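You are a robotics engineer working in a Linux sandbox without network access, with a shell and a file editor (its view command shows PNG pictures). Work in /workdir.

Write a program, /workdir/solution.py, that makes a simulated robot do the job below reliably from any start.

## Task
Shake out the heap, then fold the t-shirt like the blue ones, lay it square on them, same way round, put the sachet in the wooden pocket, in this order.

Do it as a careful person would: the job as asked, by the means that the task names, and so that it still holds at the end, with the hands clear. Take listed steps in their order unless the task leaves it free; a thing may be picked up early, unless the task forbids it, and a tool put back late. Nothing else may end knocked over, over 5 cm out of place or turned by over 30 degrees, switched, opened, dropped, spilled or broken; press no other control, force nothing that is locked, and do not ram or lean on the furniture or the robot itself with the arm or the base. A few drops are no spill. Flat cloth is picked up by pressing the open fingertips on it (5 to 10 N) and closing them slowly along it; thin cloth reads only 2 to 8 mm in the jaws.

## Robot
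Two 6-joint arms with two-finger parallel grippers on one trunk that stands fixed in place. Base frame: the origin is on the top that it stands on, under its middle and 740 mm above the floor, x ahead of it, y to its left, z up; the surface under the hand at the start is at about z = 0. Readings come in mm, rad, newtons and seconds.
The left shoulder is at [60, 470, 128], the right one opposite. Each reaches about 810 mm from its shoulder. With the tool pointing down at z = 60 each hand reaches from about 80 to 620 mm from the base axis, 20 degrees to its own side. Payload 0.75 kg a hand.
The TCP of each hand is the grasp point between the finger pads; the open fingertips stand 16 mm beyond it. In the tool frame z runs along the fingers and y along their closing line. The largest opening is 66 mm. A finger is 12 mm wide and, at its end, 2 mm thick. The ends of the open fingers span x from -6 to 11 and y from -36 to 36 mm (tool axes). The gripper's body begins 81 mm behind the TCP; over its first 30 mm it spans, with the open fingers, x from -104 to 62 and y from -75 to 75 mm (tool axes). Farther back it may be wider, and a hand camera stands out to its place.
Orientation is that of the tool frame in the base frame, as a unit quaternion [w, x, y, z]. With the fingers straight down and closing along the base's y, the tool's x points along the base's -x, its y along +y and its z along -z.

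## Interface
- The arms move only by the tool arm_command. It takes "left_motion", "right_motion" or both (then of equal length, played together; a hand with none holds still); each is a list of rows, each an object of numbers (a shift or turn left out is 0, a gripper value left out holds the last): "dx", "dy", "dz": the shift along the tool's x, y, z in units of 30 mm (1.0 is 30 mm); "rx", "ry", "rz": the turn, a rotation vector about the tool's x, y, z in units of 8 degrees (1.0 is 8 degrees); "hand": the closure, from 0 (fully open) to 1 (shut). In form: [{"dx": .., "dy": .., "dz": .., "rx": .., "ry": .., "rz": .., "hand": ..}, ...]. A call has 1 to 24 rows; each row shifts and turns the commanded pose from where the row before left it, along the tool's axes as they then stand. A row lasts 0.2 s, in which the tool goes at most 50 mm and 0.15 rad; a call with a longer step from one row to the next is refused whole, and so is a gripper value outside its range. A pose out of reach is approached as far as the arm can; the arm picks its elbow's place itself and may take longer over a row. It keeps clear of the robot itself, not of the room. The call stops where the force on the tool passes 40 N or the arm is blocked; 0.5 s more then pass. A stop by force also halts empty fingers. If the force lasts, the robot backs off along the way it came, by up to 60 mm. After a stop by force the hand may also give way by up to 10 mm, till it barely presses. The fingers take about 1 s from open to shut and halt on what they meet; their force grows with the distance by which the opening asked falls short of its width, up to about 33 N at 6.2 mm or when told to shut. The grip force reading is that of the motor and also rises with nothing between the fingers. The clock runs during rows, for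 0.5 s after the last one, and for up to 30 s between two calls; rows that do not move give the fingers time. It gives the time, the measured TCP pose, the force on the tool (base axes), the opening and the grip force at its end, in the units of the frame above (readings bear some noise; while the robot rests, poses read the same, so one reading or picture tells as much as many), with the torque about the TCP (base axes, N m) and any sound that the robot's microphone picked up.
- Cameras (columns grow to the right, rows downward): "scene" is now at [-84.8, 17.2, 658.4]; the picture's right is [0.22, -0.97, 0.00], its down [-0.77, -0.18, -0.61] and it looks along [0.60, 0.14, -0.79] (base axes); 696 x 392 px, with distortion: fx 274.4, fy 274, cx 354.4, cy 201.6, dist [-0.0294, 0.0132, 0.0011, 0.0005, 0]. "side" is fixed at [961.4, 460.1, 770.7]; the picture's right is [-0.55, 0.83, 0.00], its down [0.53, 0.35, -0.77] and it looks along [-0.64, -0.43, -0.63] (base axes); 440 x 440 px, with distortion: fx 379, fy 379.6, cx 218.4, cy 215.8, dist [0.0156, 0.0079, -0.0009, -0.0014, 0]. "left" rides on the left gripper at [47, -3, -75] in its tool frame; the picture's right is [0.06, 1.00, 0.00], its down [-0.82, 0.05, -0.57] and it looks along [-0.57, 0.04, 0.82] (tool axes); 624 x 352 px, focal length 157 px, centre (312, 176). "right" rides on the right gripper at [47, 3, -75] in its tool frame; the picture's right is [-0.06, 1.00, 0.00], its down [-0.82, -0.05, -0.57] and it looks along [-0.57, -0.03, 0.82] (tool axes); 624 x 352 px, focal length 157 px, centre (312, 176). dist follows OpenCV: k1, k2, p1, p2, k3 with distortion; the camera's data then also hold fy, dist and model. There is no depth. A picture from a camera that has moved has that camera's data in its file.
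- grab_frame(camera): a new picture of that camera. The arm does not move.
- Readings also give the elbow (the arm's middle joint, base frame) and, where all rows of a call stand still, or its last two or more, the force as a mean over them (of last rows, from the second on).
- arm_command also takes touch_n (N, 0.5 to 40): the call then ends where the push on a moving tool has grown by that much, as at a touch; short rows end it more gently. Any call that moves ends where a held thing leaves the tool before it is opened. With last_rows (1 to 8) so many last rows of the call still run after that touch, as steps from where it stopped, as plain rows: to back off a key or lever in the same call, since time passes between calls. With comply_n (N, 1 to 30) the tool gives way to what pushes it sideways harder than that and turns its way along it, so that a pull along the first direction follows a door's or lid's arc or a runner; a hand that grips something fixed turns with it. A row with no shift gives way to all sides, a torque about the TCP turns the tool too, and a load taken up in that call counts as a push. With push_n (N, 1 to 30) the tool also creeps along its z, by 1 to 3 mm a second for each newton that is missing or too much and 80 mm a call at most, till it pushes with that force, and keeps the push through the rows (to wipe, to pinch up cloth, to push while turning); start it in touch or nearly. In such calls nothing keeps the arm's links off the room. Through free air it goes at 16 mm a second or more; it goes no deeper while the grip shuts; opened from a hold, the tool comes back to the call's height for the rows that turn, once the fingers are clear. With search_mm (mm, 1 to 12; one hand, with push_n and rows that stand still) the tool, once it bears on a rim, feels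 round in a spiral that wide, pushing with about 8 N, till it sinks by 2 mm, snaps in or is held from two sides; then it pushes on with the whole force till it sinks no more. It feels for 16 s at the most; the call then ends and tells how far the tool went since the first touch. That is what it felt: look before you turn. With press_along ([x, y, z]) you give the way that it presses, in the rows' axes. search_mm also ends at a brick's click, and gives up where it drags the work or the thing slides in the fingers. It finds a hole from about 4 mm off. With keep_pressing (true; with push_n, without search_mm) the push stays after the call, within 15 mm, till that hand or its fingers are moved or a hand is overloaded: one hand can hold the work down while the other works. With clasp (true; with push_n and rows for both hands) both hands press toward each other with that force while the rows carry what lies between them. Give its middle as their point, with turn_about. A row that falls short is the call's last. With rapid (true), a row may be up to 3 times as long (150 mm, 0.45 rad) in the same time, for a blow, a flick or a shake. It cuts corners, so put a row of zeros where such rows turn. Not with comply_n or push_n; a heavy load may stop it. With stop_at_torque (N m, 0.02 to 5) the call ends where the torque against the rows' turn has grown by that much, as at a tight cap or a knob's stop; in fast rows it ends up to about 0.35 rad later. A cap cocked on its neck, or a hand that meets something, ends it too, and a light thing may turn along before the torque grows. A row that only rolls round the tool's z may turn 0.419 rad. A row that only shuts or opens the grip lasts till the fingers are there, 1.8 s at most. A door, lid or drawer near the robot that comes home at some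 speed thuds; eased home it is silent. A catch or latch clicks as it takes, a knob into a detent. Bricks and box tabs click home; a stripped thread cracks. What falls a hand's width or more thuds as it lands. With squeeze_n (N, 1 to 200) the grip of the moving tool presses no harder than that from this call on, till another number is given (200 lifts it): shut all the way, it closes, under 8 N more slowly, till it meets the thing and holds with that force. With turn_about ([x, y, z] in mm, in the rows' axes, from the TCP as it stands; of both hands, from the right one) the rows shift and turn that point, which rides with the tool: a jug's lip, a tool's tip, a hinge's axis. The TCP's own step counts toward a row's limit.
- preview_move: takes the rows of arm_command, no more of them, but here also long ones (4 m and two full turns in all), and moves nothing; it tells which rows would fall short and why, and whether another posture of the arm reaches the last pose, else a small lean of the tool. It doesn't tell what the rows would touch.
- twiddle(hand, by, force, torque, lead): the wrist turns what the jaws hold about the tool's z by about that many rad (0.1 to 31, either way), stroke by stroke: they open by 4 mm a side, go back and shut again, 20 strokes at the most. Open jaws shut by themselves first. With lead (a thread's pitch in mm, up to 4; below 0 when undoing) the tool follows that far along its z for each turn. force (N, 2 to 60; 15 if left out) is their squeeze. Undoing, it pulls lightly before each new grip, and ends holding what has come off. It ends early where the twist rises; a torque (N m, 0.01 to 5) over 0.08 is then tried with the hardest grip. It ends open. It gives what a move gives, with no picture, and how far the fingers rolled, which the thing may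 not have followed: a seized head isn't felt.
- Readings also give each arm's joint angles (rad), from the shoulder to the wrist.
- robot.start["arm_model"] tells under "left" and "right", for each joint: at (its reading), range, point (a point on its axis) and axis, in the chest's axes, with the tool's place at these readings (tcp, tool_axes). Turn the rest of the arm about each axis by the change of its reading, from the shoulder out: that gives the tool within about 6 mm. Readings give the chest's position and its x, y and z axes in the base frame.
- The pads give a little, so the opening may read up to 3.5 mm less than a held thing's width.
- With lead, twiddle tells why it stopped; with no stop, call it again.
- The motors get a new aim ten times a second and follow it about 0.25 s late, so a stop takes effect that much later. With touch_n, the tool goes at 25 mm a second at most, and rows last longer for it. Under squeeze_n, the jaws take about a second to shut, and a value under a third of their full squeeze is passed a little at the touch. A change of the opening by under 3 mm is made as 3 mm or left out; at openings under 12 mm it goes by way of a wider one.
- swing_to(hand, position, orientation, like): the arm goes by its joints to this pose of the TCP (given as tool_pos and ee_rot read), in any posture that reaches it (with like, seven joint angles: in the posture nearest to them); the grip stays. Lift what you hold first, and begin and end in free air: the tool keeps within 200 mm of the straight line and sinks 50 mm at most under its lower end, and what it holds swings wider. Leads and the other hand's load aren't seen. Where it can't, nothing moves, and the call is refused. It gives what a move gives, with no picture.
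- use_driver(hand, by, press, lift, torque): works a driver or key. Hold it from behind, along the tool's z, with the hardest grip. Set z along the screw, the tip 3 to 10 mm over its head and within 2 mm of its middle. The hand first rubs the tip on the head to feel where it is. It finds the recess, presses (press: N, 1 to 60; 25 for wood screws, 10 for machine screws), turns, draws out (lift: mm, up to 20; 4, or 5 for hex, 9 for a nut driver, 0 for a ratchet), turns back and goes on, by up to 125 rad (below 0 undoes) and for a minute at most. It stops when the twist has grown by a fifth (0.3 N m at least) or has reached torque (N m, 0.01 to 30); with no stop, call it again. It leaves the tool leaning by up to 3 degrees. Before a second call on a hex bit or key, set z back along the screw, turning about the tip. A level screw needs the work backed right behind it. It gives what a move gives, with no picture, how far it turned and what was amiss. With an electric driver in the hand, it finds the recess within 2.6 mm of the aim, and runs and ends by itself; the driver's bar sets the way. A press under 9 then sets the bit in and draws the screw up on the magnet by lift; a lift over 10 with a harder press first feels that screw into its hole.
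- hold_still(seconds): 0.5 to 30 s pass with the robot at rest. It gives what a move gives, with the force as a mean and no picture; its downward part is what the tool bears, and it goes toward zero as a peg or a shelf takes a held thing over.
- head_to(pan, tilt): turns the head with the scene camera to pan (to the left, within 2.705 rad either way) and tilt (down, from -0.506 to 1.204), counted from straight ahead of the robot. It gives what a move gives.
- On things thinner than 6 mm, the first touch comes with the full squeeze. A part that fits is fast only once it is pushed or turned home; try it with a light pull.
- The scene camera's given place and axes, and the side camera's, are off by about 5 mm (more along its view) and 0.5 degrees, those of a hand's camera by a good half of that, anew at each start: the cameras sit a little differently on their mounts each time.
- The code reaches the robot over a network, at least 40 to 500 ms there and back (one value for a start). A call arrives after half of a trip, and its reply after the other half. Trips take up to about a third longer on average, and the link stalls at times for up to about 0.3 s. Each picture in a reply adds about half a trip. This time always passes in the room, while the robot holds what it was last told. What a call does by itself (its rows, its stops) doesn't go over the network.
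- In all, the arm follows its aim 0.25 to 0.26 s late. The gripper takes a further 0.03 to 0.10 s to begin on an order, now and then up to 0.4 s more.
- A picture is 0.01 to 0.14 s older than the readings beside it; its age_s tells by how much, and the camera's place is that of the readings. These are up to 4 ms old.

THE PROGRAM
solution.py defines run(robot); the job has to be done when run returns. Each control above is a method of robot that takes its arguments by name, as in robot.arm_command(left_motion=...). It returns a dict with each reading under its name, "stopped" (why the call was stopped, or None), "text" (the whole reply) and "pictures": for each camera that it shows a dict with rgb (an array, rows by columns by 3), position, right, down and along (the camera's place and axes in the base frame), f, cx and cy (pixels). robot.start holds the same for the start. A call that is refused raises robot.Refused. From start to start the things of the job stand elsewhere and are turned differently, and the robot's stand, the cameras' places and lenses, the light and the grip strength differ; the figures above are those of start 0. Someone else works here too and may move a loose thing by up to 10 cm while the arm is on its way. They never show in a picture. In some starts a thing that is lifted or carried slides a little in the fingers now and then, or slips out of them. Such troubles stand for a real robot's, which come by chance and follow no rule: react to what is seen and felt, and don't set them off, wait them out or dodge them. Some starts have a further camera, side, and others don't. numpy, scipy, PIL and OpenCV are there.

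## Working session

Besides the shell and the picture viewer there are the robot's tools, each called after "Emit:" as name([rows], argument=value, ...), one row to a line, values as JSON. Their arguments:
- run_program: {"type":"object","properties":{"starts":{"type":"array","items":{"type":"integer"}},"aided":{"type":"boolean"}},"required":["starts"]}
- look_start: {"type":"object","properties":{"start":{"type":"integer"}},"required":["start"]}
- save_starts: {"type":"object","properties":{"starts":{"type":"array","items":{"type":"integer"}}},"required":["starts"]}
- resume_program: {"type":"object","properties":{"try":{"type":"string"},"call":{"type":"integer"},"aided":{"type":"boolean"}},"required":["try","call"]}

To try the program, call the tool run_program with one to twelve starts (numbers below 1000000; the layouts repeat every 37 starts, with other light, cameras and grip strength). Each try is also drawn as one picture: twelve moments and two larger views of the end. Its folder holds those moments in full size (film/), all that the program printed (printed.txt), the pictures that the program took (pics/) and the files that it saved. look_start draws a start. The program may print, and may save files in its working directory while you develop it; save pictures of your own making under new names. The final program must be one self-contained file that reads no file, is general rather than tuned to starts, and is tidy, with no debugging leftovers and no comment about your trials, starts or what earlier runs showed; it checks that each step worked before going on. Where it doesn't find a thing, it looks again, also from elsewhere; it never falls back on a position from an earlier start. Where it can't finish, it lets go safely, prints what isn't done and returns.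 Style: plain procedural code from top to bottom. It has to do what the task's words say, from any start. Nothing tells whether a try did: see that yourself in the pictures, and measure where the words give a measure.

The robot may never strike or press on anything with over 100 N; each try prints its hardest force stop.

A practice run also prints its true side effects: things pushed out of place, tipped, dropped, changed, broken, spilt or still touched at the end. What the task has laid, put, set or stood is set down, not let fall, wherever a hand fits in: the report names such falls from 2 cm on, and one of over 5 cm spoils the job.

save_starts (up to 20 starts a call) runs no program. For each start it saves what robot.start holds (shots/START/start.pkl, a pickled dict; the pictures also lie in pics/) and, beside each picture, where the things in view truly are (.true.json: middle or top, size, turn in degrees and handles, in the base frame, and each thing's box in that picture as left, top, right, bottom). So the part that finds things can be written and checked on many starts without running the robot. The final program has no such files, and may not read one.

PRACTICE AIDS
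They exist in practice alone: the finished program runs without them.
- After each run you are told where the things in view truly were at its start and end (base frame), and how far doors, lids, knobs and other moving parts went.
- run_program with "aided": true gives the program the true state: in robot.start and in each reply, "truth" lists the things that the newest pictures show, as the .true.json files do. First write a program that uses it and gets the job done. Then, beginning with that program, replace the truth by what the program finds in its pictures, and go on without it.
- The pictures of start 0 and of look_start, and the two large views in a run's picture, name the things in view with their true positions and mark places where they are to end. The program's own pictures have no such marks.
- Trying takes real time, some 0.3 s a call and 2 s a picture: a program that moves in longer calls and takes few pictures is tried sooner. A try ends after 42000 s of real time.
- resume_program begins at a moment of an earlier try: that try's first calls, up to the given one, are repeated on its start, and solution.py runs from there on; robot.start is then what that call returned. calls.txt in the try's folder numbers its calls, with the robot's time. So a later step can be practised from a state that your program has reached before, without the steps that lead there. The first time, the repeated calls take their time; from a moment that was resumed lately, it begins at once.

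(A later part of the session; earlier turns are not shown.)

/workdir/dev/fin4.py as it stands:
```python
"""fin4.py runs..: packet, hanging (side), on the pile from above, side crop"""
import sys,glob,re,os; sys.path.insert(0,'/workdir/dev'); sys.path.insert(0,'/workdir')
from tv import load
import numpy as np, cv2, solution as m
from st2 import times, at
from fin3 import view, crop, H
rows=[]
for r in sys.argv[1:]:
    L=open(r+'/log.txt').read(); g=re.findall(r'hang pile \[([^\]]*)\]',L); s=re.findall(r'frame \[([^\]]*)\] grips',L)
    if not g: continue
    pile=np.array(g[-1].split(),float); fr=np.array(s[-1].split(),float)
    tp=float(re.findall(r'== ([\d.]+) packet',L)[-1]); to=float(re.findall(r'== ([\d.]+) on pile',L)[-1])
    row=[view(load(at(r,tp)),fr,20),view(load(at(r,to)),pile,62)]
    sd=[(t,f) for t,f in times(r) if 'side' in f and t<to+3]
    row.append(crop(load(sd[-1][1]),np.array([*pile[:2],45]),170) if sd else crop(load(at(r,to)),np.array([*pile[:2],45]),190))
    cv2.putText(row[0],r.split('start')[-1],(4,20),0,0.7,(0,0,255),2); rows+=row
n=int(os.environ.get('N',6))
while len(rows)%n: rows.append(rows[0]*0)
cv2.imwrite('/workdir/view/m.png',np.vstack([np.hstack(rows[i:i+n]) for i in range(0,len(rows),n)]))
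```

Emit:
run_program(starts=[154,155,156,157,158,159,160,161,162,163,164,165], aided=true)

```text
start 154: the program ran to its end; ended at 367 s after 195 calls; force stops 0; side effects: none; picture: runs/038_start154/film.png
truly, at the start (base frame, mm): yellow t-shirt middle [288.0, 29.0, 32.0], its own corners (two of the hem, then the upper outer ends) [[363.0, 55.0, 1.0], [295.0, 28.0, 1.0], [213.0, 111.0, 1.0], [361.0, -30.0, 1.0]], the middle of its top edge [201.0, 28.0, 5.0], 20% lying open; sachet middle [334.0, -414.0, 11.0], turned -19.0 degrees; wooden pocket top [212.0, 323.0, 8.0], turned 94.0 degrees; folded blue t-shirt middle [389.0, 333.0, 39.0], turned 95.0 degrees; linen board middle [340.0, 332.0, 13.0], turned 94.0 degrees; folded blue t-shirt middle [384.0, 334.0, 18.0], turned 93.0 degrees
truly, at the end (base frame, mm): yellow t-shirt middle [316.0, -24.0, 4.0], its own corners (two of the hem, then the upper outer ends) [[98.0, -177.0, 9.0], [85.0, 109.0, 12.0], [409.0, 211.0, 9.0], [443.0, -247.0, 7.0]], the middle of its top edge [519.0, -10.0, 2.0], 97% lying open; sachet middle [334.0, -414.0, 11.0], turned -19.0 degrees; wooden pocket top [212.0, 326.0, 8.0], turned 93.0 degrees; linen board middle [341.0, 333.0, 13.0], turned 93.0 degrees; folded blue t-shirt middle [390.0, 333.0, 39.0], turned 94.0 degrees; folded blue t-shirt middle [385.0, 335.0, 18.0], turned 92.0 degrees

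start 155: the program ran to its end; ended at 230 s after 149 calls; force stops 0; side effects: none; picture: runs/038_start155/film.png
truly, at the start (base frame, mm): yellow t-shirt middle [367.0, 73.0, 32.0], its own corners (two of the hem, then the upper outer ends) [[445.0, 89.0, 1.0], [374.0, 71.0, 1.0], [305.0, 164.0, 1.0], [432.0, 5.0, 1.0]], the middle of its top edge [281.0, 85.0, 5.0], 20% lying open; sachet middle [453.0, -377.0, 11.0], turned 9.0 degrees; wooden pocket top [320.0, 319.0, 8.0], turned 102.0 degrees; linen board middle [446.0, 345.0, 13.0], turned 102.0 degrees; folded blue t-shirt middle [494.0, 353.0, 39.0], turned 102.0 degrees; folded blue t-shirt middle [490.0, 351.0, 18.0], turned 101.0 degrees
truly, at the end (base frame, mm): yellow t-shirt middle [504.0, 355.0, 62.0], its own corners (two of the hem, then the upper outer ends) [[419.0, 295.0, 60.0], [408.0, 393.0, 55.0], [509.0, 312.0, 69.0], [484.0, 364.0, 57.0]], the middle of its top edge [390.0, 328.0, 50.0], 29% lying open; sachet middle [334.0, 317.0, 19.0], turned -78.0 degrees; wooden pocket top [325.0, 321.0, 8.0], turned 101.0 degrees; linen board middle [452.0, 346.0, 13.0], turned 101.0 degrees; folded blue t-shirt middle [500.0, 353.0, 39.0], turned 102.0 degrees; folded blue t-shirt middle [496.0, 351.0, 18.0], turned 100.0 degrees

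start 156: the program ran to its end; ended at 236 s after 155 calls; force stops 0; side effects: none; picture: runs/038_start156/film.png
truly, at the start (base frame, mm): yellow t-shirt middle [403.0, 128.0, 32.0], its own corners (two of the hem, then the upper outer ends) [[483.0, 128.0, 1.0], [410.0, 124.0, 1.0], [360.0, 229.0, 1.0], [454.0, 48.0, 1.0]], the middle of its top edge [321.0, 155.0, 5.0], 20% lying open; sachet middle [525.0, -378.0, 11.0], turned -160.0 degrees; wooden pocket top [347.0, 401.0, 8.0], turned 97.0 degrees; linen board middle [475.0, 417.0, 13.0], turned 97.0 degrees; folded blue t-shirt middle [524.0, 421.0, 39.0], turned 98.0 degrees; folded blue t-shirt middle [519.0, 420.0, 18.0], turned 96.0 degrees
truly, at the end (base frame, mm): yellow t-shirt middle [528.0, 419.0, 61.0], its own corners (two of the hem, then the upper outer ends) [[441.0, 365.0, 55.0], [456.0, 473.0, 64.0], [499.0, 376.0, 67.0], [476.0, 432.0, 54.0]], the middle of its top edge [412.0, 404.0, 51.0], 30% lying open; sachet middle [347.0, 396.0, 19.0], turned 94.0 degrees; wooden pocket top [344.0, 404.0, 8.0], turned 95.0 degrees; linen board middle [472.0, 414.0, 13.0], turned 95.0 degrees; folded blue t-shirt middle [521.0, 416.0, 39.0], turned 95.0 degrees; folded blue t-shirt middle [516.0, 417.0, 18.0], turned 94.0 degrees

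start 157: the program ran to its end; ended at 561 s after 262 calls; force stops 0; side effects: tee is still touched; picture: runs/038_start157/film.png
truly, at the start (base frame, mm): yellow t-shirt middle [424.0, 155.0, 32.0], its own corners (two of the hem, then the upper outer ends) [[500.0, 178.0, 1.0], [432.0, 153.0, 1.0], [353.0, 240.0, 1.0], [495.0, 93.0, 1.0]], the middle of its top edge [337.0, 158.0, 5.0], 21% lying open; sachet middle [429.0, -315.0, 11.0], turned 131.0 degrees; wooden pocket top [253.0, 461.0, 8.0], turned 90.0 degrees; folded blue t-shirt middle [430.0, 458.0, 39.0], turned 90.0 degrees; linen board middle [382.0, 461.0, 13.0], turned 90.0 degrees; folded blue t-shirt middle [428.0, 463.0, 18.0], turned 89.0 degrees
truly, at the end (base frame, mm): yellow t-shirt middle [287.0, -47.0, 16.0], its own corners (two of the hem, then the upper outer ends) [[205.0, -65.0, 3.0], [212.0, -23.0, 2.0], [266.0, -98.0, 17.0], [290.0, 4.0, 9.0]], the middle of its top edge [175.0, -29.0, 12.0], 24% lying open; sachet middle [429.0, -315.0, 11.0], turned 131.0 degrees; wooden pocket top [253.0, 461.0, 8.0], turned 90.0 degrees

start 158: the program ran to its end; ended at 561 s after 359 calls; force stops 1, the hardest at 52 N; side effects: tee is still touched; picture: runs/038_start158/film.png
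truly, at the start (base frame, mm): yellow t-shirt middle [489.0, 73.0, 32.0], its own corners (two of the hem, then the upper outer ends) [[566.0, 92.0, 1.0], [496.0, 71.0, 1.0], [423.0, 162.0, 1.0], [556.0, 7.0, 1.0]], the middle of its top edge [402.0, 81.0, 5.0], 20% lying open; sachet middle [498.0, -373.0, 11.0], turned -15.0 degrees; wooden pocket top [318.0, 344.0, 8.0], turned 100.0 degrees; linen board middle [445.0, 367.0, 13.0], turned 100.0 degrees; folded blue t-shirt middle [493.0, 373.0, 39.0], turned 101.0 degrees; folded blue t-shirt middle [489.0, 371.0, 18.0], turned 100.0 degrees
truly, at the end (base frame, mm): yellow t-shirt middle [236.0, -40.0, 15.0], its own corners (two of the hem, then the upper outer ends) [[181.0, -84.0, 11.0], [196.0, 78.0, 7.0], [219.0, -50.0, 13.0], [269.0, 45.0, 27.0]], the middle of its top edge [117.0, -80.0, 12.0], 27% lying open; sachet middle [498.0, -373.0, 11.0], turned -15.0 degrees; wooden pocket top [318.0, 344.0, 8.0], turned 100.0 degrees; linen board middle [445.0, 367.0, 13.0], turned 100.0 degrees; folded blue t-shirt middle [493.0, 373.0, 39.0], turned 101.0 degrees; folded blue t-shirt middle [489.0, 371.0, 18.0], turned 100.0 degrees

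start 159: the program ran to its end; ended at 258 s after 149 calls; force stops 0; side effects: none; picture: runs/038_start159/film.png
truly, at the start (base frame, mm): yellow t-shirt middle [267.0, 68.0, 32.0], its own corners (two of the hem, then the upper outer ends) [[344.0, 86.0, 1.0], [274.0, 66.0, 1.0], [201.0, 157.0, 1.0], [334.0, 2.0, 1.0]], the middle of its top edge [180.0, 77.0, 5.0], 20% lying open; sachet middle [376.0, -385.0, 11.0], turned 93.0 degrees; wooden pocket top [221.0, 348.0, 8.0], turned 92.0 degrees; folded blue t-shirt middle [398.0, 350.0, 39.0], turned 92.0 degrees; linen board middle [350.0, 351.0, 13.0], turned 92.0 degrees; folded blue t-shirt middle [394.0, 354.0, 18.0], turned 91.0 degrees
truly, at the end (base frame, mm): yellow t-shirt middle [403.0, 352.0, 63.0], its own corners (two of the hem, then the upper outer ends) [[330.0, 303.0, 61.0], [325.0, 398.0, 59.0], [360.0, 314.0, 77.0], [394.0, 356.0, 58.0]], the middle of its top edge [288.0, 348.0, 51.0], 29% lying open; sachet middle [223.0, 332.0, 19.0], turned 91.0 degrees; wooden pocket top [218.0, 348.0, 8.0], turned 92.0 degrees; linen board middle [347.0, 354.0, 13.0], turned 92.0 degrees; folded blue t-shirt middle [396.0, 353.0, 39.0], turned 93.0 degrees; folded blue t-shirt middle [391.0, 356.0, 18.0], turned 92.0 degrees

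start 160: the program ran to its end; ended at 292 s after 167 calls; force stops 0; side effects: none; picture: runs/038_start160/film.png
truly, at the start (base frame, mm): yellow t-shirt middle [335.0, -26.0, 32.0], its own corners (two of the hem, then the upper outer ends) [[408.0, 6.0, 1.0], [343.0, -27.0, 1.0], [255.0, 50.0, 1.0], [413.0, -79.0, 1.0]], the middle of its top edge [249.0, -33.0, 5.0], 21% lying open; sachet middle [413.0, -434.0, 11.0], turned 58.0 degrees; wooden pocket top [223.0, 294.0, 8.0], turned 94.0 degrees; folded blue t-shirt middle [400.0, 304.0, 39.0], turned 95.0 degrees; folded blue t-shirt middle [396.0, 306.0, 18.0], turned 94.0 degrees; linen board middle [352.0, 303.0, 13.0], turned 94.0 degrees
truly, at the end (base frame, mm): yellow t-shirt middle [399.0, 305.0, 63.0], its own corners (two of the hem, then the upper outer ends) [[317.0, 264.0, 63.0], [325.0, 315.0, 60.0], [362.0, 289.0, 59.0], [387.0, 313.0, 63.0]], the middle of its top edge [279.0, 306.0, 47.0], 30% lying open; sachet middle [220.0, 285.0, 19.0], turned -86.0 degrees; wooden pocket top [222.0, 295.0, 8.0], turned 92.0 degrees; linen board middle [351.0, 301.0, 13.0], turned 92.0 degrees; folded blue t-shirt middle [400.0, 300.0, 39.0], turned 93.0 degrees; folded blue t-shirt middle [395.0, 303.0, 18.0], turned 92.0 degrees

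start 161: the program ran to its end; ended at 407 s after 251 calls; force stops 1, the hardest at 49 N; side effects: none; picture: runs/038_start161/film.png
truly, at the start (base frame, mm): yellow t-shirt middle [457.0, 139.0, 32.0], its own corners (two of the hem, then the upper outer ends) [[536.0, 140.0, 1.0], [463.0, 135.0, 1.0], [412.0, 240.0, 1.0], [508.0, 60.0, 1.0]], the middle of its top edge [374.0, 165.0, 5.0], 21% lying open; sachet middle [540.0, -302.0, 11.0], turned 8.0 degrees; wooden pocket top [350.0, 432.0, 8.0], turned 93.0 degrees; linen board middle [478.0, 438.0, 13.0], turned 93.0 degrees; folded blue t-shirt middle [527.0, 437.0, 39.0], turned 93.0 degrees; folded blue t-shirt middle [522.0, 440.0, 18.0], turned 92.0 degrees
truly, at the end (base frame, mm): yellow t-shirt middle [341.0, -33.0, 5.0], its own corners (two of the hem, then the upper outer ends) [[141.0, -183.0, 24.0], [111.0, 112.0, 17.0], [436.0, 128.0, 1.0], [473.0, -174.0, 18.0]], the middle of its top edge [542.0, -37.0, 2.0], 89% lying open; sachet middle [540.0, -302.0, 11.0], turned 8.0 degrees; wooden pocket top [348.0, 431.0, 8.0], turned 93.0 degrees; linen board middle [477.0, 437.0, 13.0], turned 93.0 degrees; folded blue t-shirt middle [526.0, 436.0, 39.0], turned 93.0 degrees; folded blue t-shirt middle [521.0, 439.0, 18.0], turned 92.0 degrees

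start 162: the program ran to its end; ended at 235 s after 156 calls; force stops 0; side effects: none; picture: runs/038_start162/film.png
truly, at the start (base frame, mm): yellow t-shirt middle [418.0, -15.0, 32.0], its own corners (two of the hem, then the upper outer ends) [[494.0, 9.0, 1.0], [426.0, -17.0, 1.0], [347.0, 69.0, 1.0], [490.0, -76.0, 1.0]], the middle of its top edge [332.0, -13.0, 5.0], 20% lying open; sachet middle [408.0, -456.0, 11.0], turned 6.0 degrees; wooden pocket top [265.0, 319.0, 8.0], turned 83.0 degrees; folded blue t-shirt middle [441.0, 296.0, 39.0], turned 84.0 degrees; folded blue t-shirt middle [440.0, 306.0, 18.0], turned 83.0 degrees; linen board middle [393.0, 304.0, 13.0], turned 83.0 degrees
truly, at the end (base frame, mm): yellow t-shirt middle [447.0, 300.0, 62.0], its own corners (two of the hem, then the upper outer ends) [[350.0, 261.0, 58.0], [369.0, 354.0, 55.0], [416.0, 264.0, 68.0], [420.0, 325.0, 65.0]], the middle of its top edge [333.0, 302.0, 51.0], 28% lying open; sachet middle [266.0, 312.0, 19.0], turned -98.0 degrees; wooden pocket top [264.0, 322.0, 8.0], turned 83.0 degrees; linen board middle [392.0, 306.0, 13.0], turned 83.0 degrees; folded blue t-shirt middle [439.0, 297.0, 39.0], turned 83.0 degrees; folded blue t-shirt middle [439.0, 308.0, 18.0], turned 82.0 degrees

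start 163: the program ran to its end; ended at 275 s after 163 calls; force stops 0; side effects: none; picture: runs/038_start163/film.png
truly, at the start (base frame, mm): yellow t-shirt middle [313.0, 21.0, 32.0], its own corners (two of the hem, then the upper outer ends) [[392.0, 13.0, 1.0], [320.0, 17.0, 1.0], [281.0, 127.0, 1.0], [355.0, -64.0, 1.0]], the middle of its top edge [235.0, 58.0, 5.0], 21% lying open; sachet middle [446.0, -422.0, 11.0], turned 89.0 degrees; wooden pocket top [269.0, 350.0, 8.0], turned 84.0 degrees; folded blue t-shirt middle [445.0, 330.0, 39.0], turned 85.0 degrees; linen board middle [397.0, 337.0, 13.0], turned 84.0 degrees; folded blue t-shirt middle [444.0, 339.0, 18.0], turned 84.0 degrees
truly, at the end (base frame, mm): yellow t-shirt middle [453.0, 323.0, 63.0], its own corners (two of the hem, then the upper outer ends) [[367.0, 278.0, 54.0], [375.0, 365.0, 58.0], [423.0, 288.0, 74.0], [419.0, 334.0, 67.0]], the middle of its top edge [336.0, 337.0, 51.0], 30% lying open; sachet middle [276.0, 338.0, 19.0], turned -96.0 degrees; wooden pocket top [273.0, 349.0, 8.0], turned 84.0 degrees; linen board middle [401.0, 335.0, 13.0], turned 84.0 degrees; folded blue t-shirt middle [449.0, 327.0, 39.0], turned 84.0 degrees; folded blue t-shirt middle [448.0, 337.0, 18.0], turned 83.0 degrees

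start 164: the program ran to its end; ended at 258 s after 163 calls; force stops 0; side effects: none; picture: runs/038_start164/film.png
truly, at the start (base frame, mm): yellow t-shirt middle [389.0, 2.0, 32.0], its own corners (two of the hem, then the upper outer ends) [[463.0, 30.0, 1.0], [396.0, 1.0, 1.0], [313.0, 82.0, 1.0], [464.0, -55.0, 1.0]], the middle of its top edge [302.0, -1.0, 5.0], 21% lying open; sachet middle [420.0, -461.0, 11.0], turned 85.0 degrees; wooden pocket top [233.0, 292.0, 8.0], turned 100.0 degrees; folded blue t-shirt middle [408.0, 321.0, 39.0], turned 101.0 degrees; linen board middle [360.0, 315.0, 13.0], turned 100.0 degrees; folded blue t-shirt middle [404.0, 320.0, 18.0], turned 100.0 degrees
truly, at the end (base frame, mm): yellow t-shirt middle [403.0, 320.0, 63.0], its own corners (two of the hem, then the upper outer ends) [[320.0, 228.0, 58.0], [313.0, 332.0, 63.0], [357.0, 287.0, 63.0], [369.0, 353.0, 58.0]], the middle of its top edge [295.0, 315.0, 50.0], 29% lying open; sachet middle [241.0, 284.0, 19.0], turned -82.0 degrees; wooden pocket top [232.0, 292.0, 8.0], turned 99.0 degrees; linen board middle [359.0, 313.0, 13.0], turned 99.0 degrees; folded blue t-shirt middle [408.0, 318.0, 39.0], turned 100.0 degrees; folded blue t-shirt middle [403.0, 317.0, 18.0], turned 98.0 degrees

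start 165: the program ran to its end; ended at 562 s after 363 calls; force stops 0; side effects: linen board was pushed out of place; linen board is still touched; picture: runs/038_start165/film.png
truly, at the start (base frame, mm): yellow t-shirt middle [327.0, 45.0, 32.0], its own corners (two of the hem, then the upper outer ends) [[402.0, 19.0, 1.0], [332.0, 39.0, 1.0], [318.0, 155.0, 1.0], [348.0, -47.0, 1.0]], the middle of its top edge [258.0, 97.0, 5.0], 21% lying open; sachet middle [435.0, -394.0, 11.0], turned 35.0 degrees; wooden pocket top [259.0, 370.0, 8.0], turned 80.0 degrees; folded blue t-shirt middle [433.0, 337.0, 39.0], turned 81.0 degrees; linen board middle [386.0, 348.0, 13.0], turned 80.0 degrees; folded blue t-shirt middle [433.0, 348.0, 18.0], turned 79.0 degrees
truly, at the end (base frame, mm): yellow t-shirt middle [366.0, 238.0, 62.0], its own corners (two of the hem, then the upper outer ends) [[295.0, 324.0, 52.0], [277.0, 247.0, 59.0], [345.0, 269.0, 54.0], [314.0, 214.0, 64.0]], the middle of its top edge [271.0, 279.0, 54.0], 29% lying open; sachet middle [435.0, -394.0, 11.0], turned 35.0 degrees; wooden pocket top [202.0, 317.0, 8.0], turned 65.0 degrees; linen board middle [319.0, 263.0, 13.0], turned 65.0 degrees; folded blue t-shirt middle [362.0, 240.0, 39.0], turned 66.0 degrees; folded blue t-shirt middle [364.0, 240.0, 18.0], turned 64.0 degrees
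```

```bash
cd /workdir; cp -r src src_038; cd runs; for r in 038_*; do echo "#### $r"; grep -E "MISHAP|MISSED|STOPPED|on pile|   off |packet|neat|forced|shake out|^end|not found|TimeUp" $r/log.txt | grep -v "force changed by as much" | cut -c1-170; cat $r/printed.txt; done
```

```text
#### 038_start154
== 3.3 shake out [None] hem 10.4 area 30044.0 print False
== 35.4 shake out [None, 'spread'] hem 1.8 area 109312.0 print True
== 61.7 shake out [None, 'spread', 'hem'] hem 2.7 area 147060.0 print False
== 135.6 packet [240. 232.] [-120.  120.]
   neat 0.91 188
   off [-13.  -7.]
== 176.2 on pile: near far left left right right [  6.   8.  -2.   4.  15. -11.]
forced redo
   MISHAP RuntimeError: the t-shirt does not lie square
== 193.9 shake out [None] hem 10.9 area 48528.0 print True
== 220.5 shake out [None, 'put down'] hem 11.4 area 45616.0 print True
   MISSED ['right']
== 265.2 shake out [None, 'put down', 'spread'] hem 8.8 area 90300.0 print True
== 300.9 shake out [None, 'put down', 'spread', 'spread'] hem 9.2 area 84716.0 print False
== 335.1 shake out [None, 'put down', 'spread', 'spread', 'spread'] hem 1.1 area 104224.0 print False
== 366.1 shake out [None, 'put down', 'spread', 'spread', 'spread', 'hem'] hem 2.8 area 149004.0 print False
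    if S['reading']['time_s']>S.get('cap',CAP): raise TimeUp
<run_path>.TimeUp
#### 038_start155
== 3.1 shake out [None] hem 8.9 area 31180.0 print False
== 30.0 shake out [None, 'spread'] hem 1.7 area 106696.0 print False
== 55.8 shake out [None, 'spread', 'hem'] hem 1.6 area 141640.0 print False
== 126.5 packet [234. 234.] [-118.  118.]
   neat 0.93 195
   off [-12.  -4.]
== 171.9 on pile: near far left left right right [ 9. -6. -1.  0.  4. -5.]
   STOPPED 201.3 stopped in row 8 (right hand): the force on the tool changed by as much as was asked; the commanded pose now lies on the row's line, as far along as the 
   STOPPED 224.8 stopped in row 8 (left hand): the force on the tool changed by as much as was asked; the commanded pose now lies on the row's line, as far along as the t
end 229.4
#### 038_start156
== 2.9 shake out [None] hem 13.1 area 30628.0 print False
== 27.1 shake out [None, 'spread'] hem 1.9 area 104204.0 print False
== 52.4 shake out [None, 'spread', 'hem'] hem 3.2 area 142728.0 print False
== 129.6 packet [235. 238.] [-120.  120.]
   neat 0.92 190
   off [ -6. -12.]
   off [ 2. -1.]
== 178.9 on pile: near far left left right right [ 7.  1.  4.  2. 15. -8.]
   STOPPED 206.7 stopped in row 8 (right hand): the force on the tool changed by as much as was asked; the commanded pose now lies on the row's line, as far along as the 
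   STOPPED 230.4 stopped in row 9 (left hand): the force on the tool changed by as much as was asked; the commanded pose now lies on the row's line, as far along as the t
end 235.1
#### 038_start157
== 3.8 shake out [None] hem 9.1 area 30668.0 print False
== 35.2 shake out [None, 'spread'] hem 1.7 area 99820.0 print False
== 64.9 shake out [None, 'spread', 'hem'] hem 2.9 area 141900.0 print False
== 149.6 packet [227. 231.] [-116.  116.]
   neat 0.9 183
forced refold
   MISHAP RuntimeError: the t-shirt is not folded neatly
== 152.8 shake out [None] hem 8.5 area 39360.0 print True
== 179.7 shake out [None, 'spread'] hem inf area 35272.0 print True
== 207.6 shake out [None, 'spread', 'spread'] hem inf area 61368.0 print False
== 240.6 shake out [None, 'spread', 'spread', 'spread'] hem 6.9 area 95600.0 print False
== 270.1 shake out [None, 'spread', 'spread', 'spread', 'hem'] hem 7.5 area 134856.0 print True
== 304.4 shake out [None, 'spread', 'spread', 'spread', 'hem', 'spread'] hem 1.6 area 100152.0 print False
== 337.8 shake out [None, 'spread', 'spread', 'spread', 'hem', 'spread', 'hem'] hem 3.1 area 142420.0 print True
   MISSED ['left']
== 373.9 shake out [None, 'spread', 'spread', 'spread', 'hem', 'spread', 'hem', 'crosswise'] hem 4.9 area 84500.0 print False
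== 407.9 shake out [None, 'spread', 'spread', 'spread', 'hem', 'spread', 'hem', 'crosswise', 'spread'] hem 9.3 area 91776.0 print False
== 435.6 shake out [None, 'spread', 'spread', 'spread', 'hem', 'spread', 'hem', 'crosswise', 'spread', 'spread'] hem 1.1 area 103916.0 print False
== 470.3 shake out [None, 'spread', 'spread', 'spread', 'hem', 'spread', 'hem', 'crosswise', 'spread', 'spread', 'hem'] hem 3.0 area 145016.0 print False
   MISSED ['right']
    if S['reading']['time_s']>S.get('cap',CAP): raise TimeUp
<run_path>.TimeUp
#### 038_start158
== 3.0 shake out [None] hem 11.6 area 31108.0 print False
== 28.1 shake out [None, 'spread'] hem 1.5 area 109332.0 print False
   MISSED ['right']
== 66.5 shake out [None, 'spread', 'hem'] hem 2.6 area 139860.0 print False
   STOPPED 73.9 stopped in row 3 (right hand): the force on the tool passed its limit at 52 N (the readings are from after the stop); the commanded pose is now the measur
   MISSED ['left']
   STOPPED 85.9 stopped in row 4 (right hand): the held thing left the tool; the commanded pose is now the measured one []
   MISHAP RuntimeError: stopped in row 4 (right hand): the held thing left the tool; the commanded pose is now the measured one
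   MISSED ['right']
== 169.4 packet [236. 242.] [-129.  129.]
   neat 0.87 198
   MISHAP RuntimeError: the t-shirt is not folded neatly
== 171.9 shake out [None] hem 8.3 area 45984.0 print True
== 197.3 shake out [None, 'spread'] hem 10.0 area 76432.0 print True
== 222.0 shake out [None, 'spread', 'spread'] hem 8.5 area 113364.0 print False
   MISSED ['left']
== 257.6 shake out [None, 'spread', 'spread', 'spread'] hem 8.8 area 92056.0 print True
== 284.5 shake out [None, 'spread', 'spread', 'spread', 'spread'] hem 1.1 area 107548.0 print False
== 308.9 shake out [None, 'spread', 'spread', 'spread', 'spread', 'hem'] hem 4.3 area 133524.0 print True
== 333.2 shake out [None, 'spread', 'spread', 'spread', 'spread', 'hem', 'spread'] hem 1.5 area 94228.0 print False
== 358.0 shake out [None, 'spread', 'spread', 'spread', 'spread', 'hem', 'spread', 'hem'] hem 2.0 area 143716.0 print True
== 378.6 shake out [None, 'spread', 'spread', 'spread', 'spread', 'hem', 'spread', 'hem', 'crosswise'] hem 3.7 area 93528.0 print False
   MISSED ['left']
== 410.9 shake out [None, 'spread', 'spread', 'spread', 'spread', 'hem', 'spread', 'hem', 'crosswise', 'hem'] hem 3.7 area 116036.0 print False
   MISSED ['right']
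   MISSED ['right']
   MISSED ['left', 'right']
   MISSED ['left', 'right']
== 542.6 packet [223. 217.] [-120.  120.]
   neat 0.77 210
   MISHAP RuntimeError: the t-shirt is not folded neatly
== 545.0 shake out [None] hem 12.9 area 41680.0 print True
   MISSED ['right']
    if S['reading']['time_s']>S.get('cap',CAP): raise TimeUp
<run_path>.TimeUp
#### 038_start159
== 3.4 shake out [None] hem 18.3 area 30232.0 print False
== 33.4 shake out [None, 'spread'] hem 1.6 area 105628.0 print True
== 61.6 shake out [None, 'spread', 'hem'] hem 3.2 area 145352.0 print False
== 141.7 packet [237. 236.] [-121.  121.]
   neat 0.9 189
   off [-5. -7.]
== 188.1 on pile: near far left left right right [ 8.  3.  4. -2. 14. -3.]
   STOPPED 223.8 stopped in row 9 (right hand): the force on the tool changed by as much as was asked; the commanded pose now lies on the row's line, as far along as the 
   STOPPED 251.4 stopped in row 6 (left hand): the force on the tool changed by as much as was asked; the commanded pose now lies on the row's line, as far along as the t
end 256.8
#### 038_start160
== 3.6 shake out [None] hem 10.1 area 31248.0 print False
   MISSED ['right']
== 47.4 shake out [None, 'spread'] hem 1.5 area 101980.0 print False
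== 75.5 shake out [None, 'spread', 'hem'] hem 2.7 area 148912.0 print False
   MISSED ['left']
   MISSED ['left']
== 173.4 packet [246. 246.] [-126.  126.]
   neat 0.88 186
   off [-11.   3.]
== 223.5 on pile: near far left left right right [13.  2. 20. 10.  5.  6.]
   STOPPED 258.4 stopped in row 7 (right hand): the force on the tool changed by as much as was asked; the commanded pose now lies on the row's line, as far along as the 
   STOPPED 285.3 stopped in row 7 (left hand): the force on the tool changed by as much as was asked; the commanded pose now lies on the row's line, as far along as the t
end 290.6
#### 038_start161
== 3.3 shake out [None] hem 14.2 area 32176.0 print False
== 27.6 shake out [None, 'spread'] hem 1.6 area 104392.0 print False
== 56.6 shake out [None, 'spread', 'hem'] hem 2.8 area 141280.0 print False
   MISSED ['right']
== 131.4 packet [237. 230.] [-125.  125.]
   neat 0.85 190
   off [ 3. -9.]
== 167.5 on pile: near far left left right right [13.  9.  3. -0. 20.  6.]
forced redo
   MISHAP RuntimeError: the t-shirt does not lie square
== 183.1 shake out [None] hem 6.1 area 59560.0 print True
== 206.0 shake out [None, 'put down'] hem 7.7 area 44960.0 print True
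== 239.2 shake out [None, 'put down', 'spread'] hem 7.1 area 60220.0 print False
== 270.6 shake out [None, 'put down', 'spread', 'spread'] hem 8.2 area 112804.0 print False
   MISSED ['right']
== 312.7 shake out [None, 'put down', 'spread', 'spread', 'spread'] hem 8.8 area 90076.0 print False
== 337.8 shake out [None, 'put down', 'spread', 'spread', 'spread', 'spread'] hem 1.4 area 107584.0 print False
== 361.3 shake out [None, 'put down', 'spread', 'spread', 'spread', 'spread', 'hem'] hem 2.9 area 148088.0 print True
   STOPPED 367.8 stopped in row 3 (right hand): the force on the tool passed its limit at 49 N (the readings are from after the stop); the commanded pose is now the measu
== 382.6 shake out [None, 'put down', 'spread', 'spread', 'spread', 'spread', 'hem', 'crosswise'] hem 2.7 area 87872.0 print False
== 407.1 shake out [None, 'put down', 'spread', 'spread', 'spread', 'spread', 'hem', 'crosswise', 'hem'] hem 4.0 area 138400.0 print False
    if S['reading']['time_s']>S.get('cap',CAP): raise TimeUp
<run_path>.TimeUp
#### 038_start162
== 3.2 shake out [None] hem 10.4 area 30460.0 print False
== 29.2 shake out [None, 'spread'] hem 2.0 area 103384.0 print False
== 54.8 shake out [None, 'spread', 'hem'] hem 3.4 area 142988.0 print False
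== 130.5 packet [226. 234.] [-117.  117.]
   neat 0.92 181
   off [  0. -18.]
   off [ 1. -0.]
== 176.4 on pile: near far left left right right [  8.  -2.   3.   7.  13. -12.]
   STOPPED 204.4 stopped in row 8 (right hand): the force on the tool changed by as much as was asked; the commanded pose now lies on the row's line, as far along as the 
   STOPPED 229.2 stopped in row 8 (left hand): the force on the tool changed by as much as was asked; the commanded pose now lies on the row's line, as far along as the t
end 234.0
#### 038_start163
== 3.2 shake out [None] hem 18.7 area 31124.0 print False
== 35.5 shake out [None, 'spread'] hem 1.8 area 101580.0 print False
== 62.5 shake out [None, 'spread', 'hem'] hem 3.7 area 143060.0 print False
   MISSED ['right']
== 148.1 packet [236. 236.] [-124.  124.]
   neat 0.85 188
   off [-6. -8.]
== 195.7 on pile: near far left left right right [ 8. -2.  4.  6. 15.  7.]
   MISHAP RuntimeError: the fingers have missed the sachet
   STOPPED 242.3 stopped in row 6 (right hand): the force on the tool changed by as much as was asked; the commanded pose now lies on the row's line, as far along as the 
   STOPPED 268.8 stopped in row 8 (left hand): the force on the tool changed by as much as was asked; the commanded pose now lies on the row's line, as far along as the t
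end 273.9
#### 038_start164
== 3.0 shake out [None] hem 9.9 area 31828.0 print False
   MISSED ['right']
== 40.3 shake out [None, 'spread'] hem 1.6 area 98040.0 print False
== 70.0 shake out [None, 'spread', 'hem'] hem 2.2 area 150600.0 print False
   MISSED ['left']
== 148.4 packet [233. 238.] [-122.  122.]
   neat 0.9 185
   off [-6.  4.]
== 189.9 on pile: near far left left right right [ 8. -8. 17.  7. 10.  1.]
   STOPPED 217.0 stopped in row 8 (right hand): the force on the tool changed by as much as was asked; the commanded pose now lies on the row's line, as far along as the 
   MISHAP RuntimeError: the fingers have missed the sachet
   STOPPED 253.4 stopped in row 6 (left hand): the force on the tool changed by as much as was asked; the commanded pose now lies on the row's line, as far along as the t
end 257.8
#### 038_start165
== 3.1 shake out [None] hem 16.1 area 27976.0 print False
== 32.9 shake out [None, 'spread'] hem 1.7 area 99652.0 print False
   MISSED ['right']
== 65.8 shake out [None, 'spread', 'hem'] hem 2.5 area 143664.0 print False
   MISSED ['right']
== 144.8 packet [222. 229.] [-116.  116.]
   neat 0.89 179
   MISSED ['left', 'right']
   MISSED ['left', 'right']
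   MISSED ['left', 'right']
   MISHAP RuntimeError: the fingers get no hold of the t-shirt
   MISSED ['left', 'right']
   MISSED ['left', 'right']
   MISSED ['left', 'right']
   MISHAP RuntimeError: the fingers get no hold of the t-shirt
   MISSED ['left', 'right']
   MISSED ['left', 'right']
   MISSED ['left', 'right']
   MISHAP RuntimeError: the fingers get no hold of the t-shirt
   MISHAP RuntimeError: the fingers get no hold of the t-shirt
== 285.6 shake out [None] hem 19.3 area 36492.0 print True
== 310.7 shake out [None, 'spread'] hem 10.2 area 69760.0 print False
== 340.1 shake out [None, 'spread', 'spread'] hem 9.0 area 110696.0 print False
== 366.0 shake out [None, 'spread', 'spread', 'spread'] hem 9.6 area 86440.0 print False
== 391.8 shake out [None, 'spread', 'spread', 'spread', 'spread'] hem 0.9 area 110724.0 print False
== 421.6 shake out [None, 'spread', 'spread', 'spread', 'spread', 'hem'] hem 2.2 area 141504.0 print False
   MISSED ['right']
== 513.5 packet [220. 228.] [-117.  117.]
   neat 0.9 189
   off [-1. -5.]
== 554.4 on pile: near far left left right right [  5. -13.   2.  -1.  16.   3.]
    if S['reading']['time_s']>S.get('cap',CAP): raise TimeUp
<run_path>.TimeUp
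```

```bash
cd /workdir/runs; python3 ../dev/fin4.py 038_start15{4,5,6,9} 038_start16{0,1,2,3,4}
```

```text
(no output)
```

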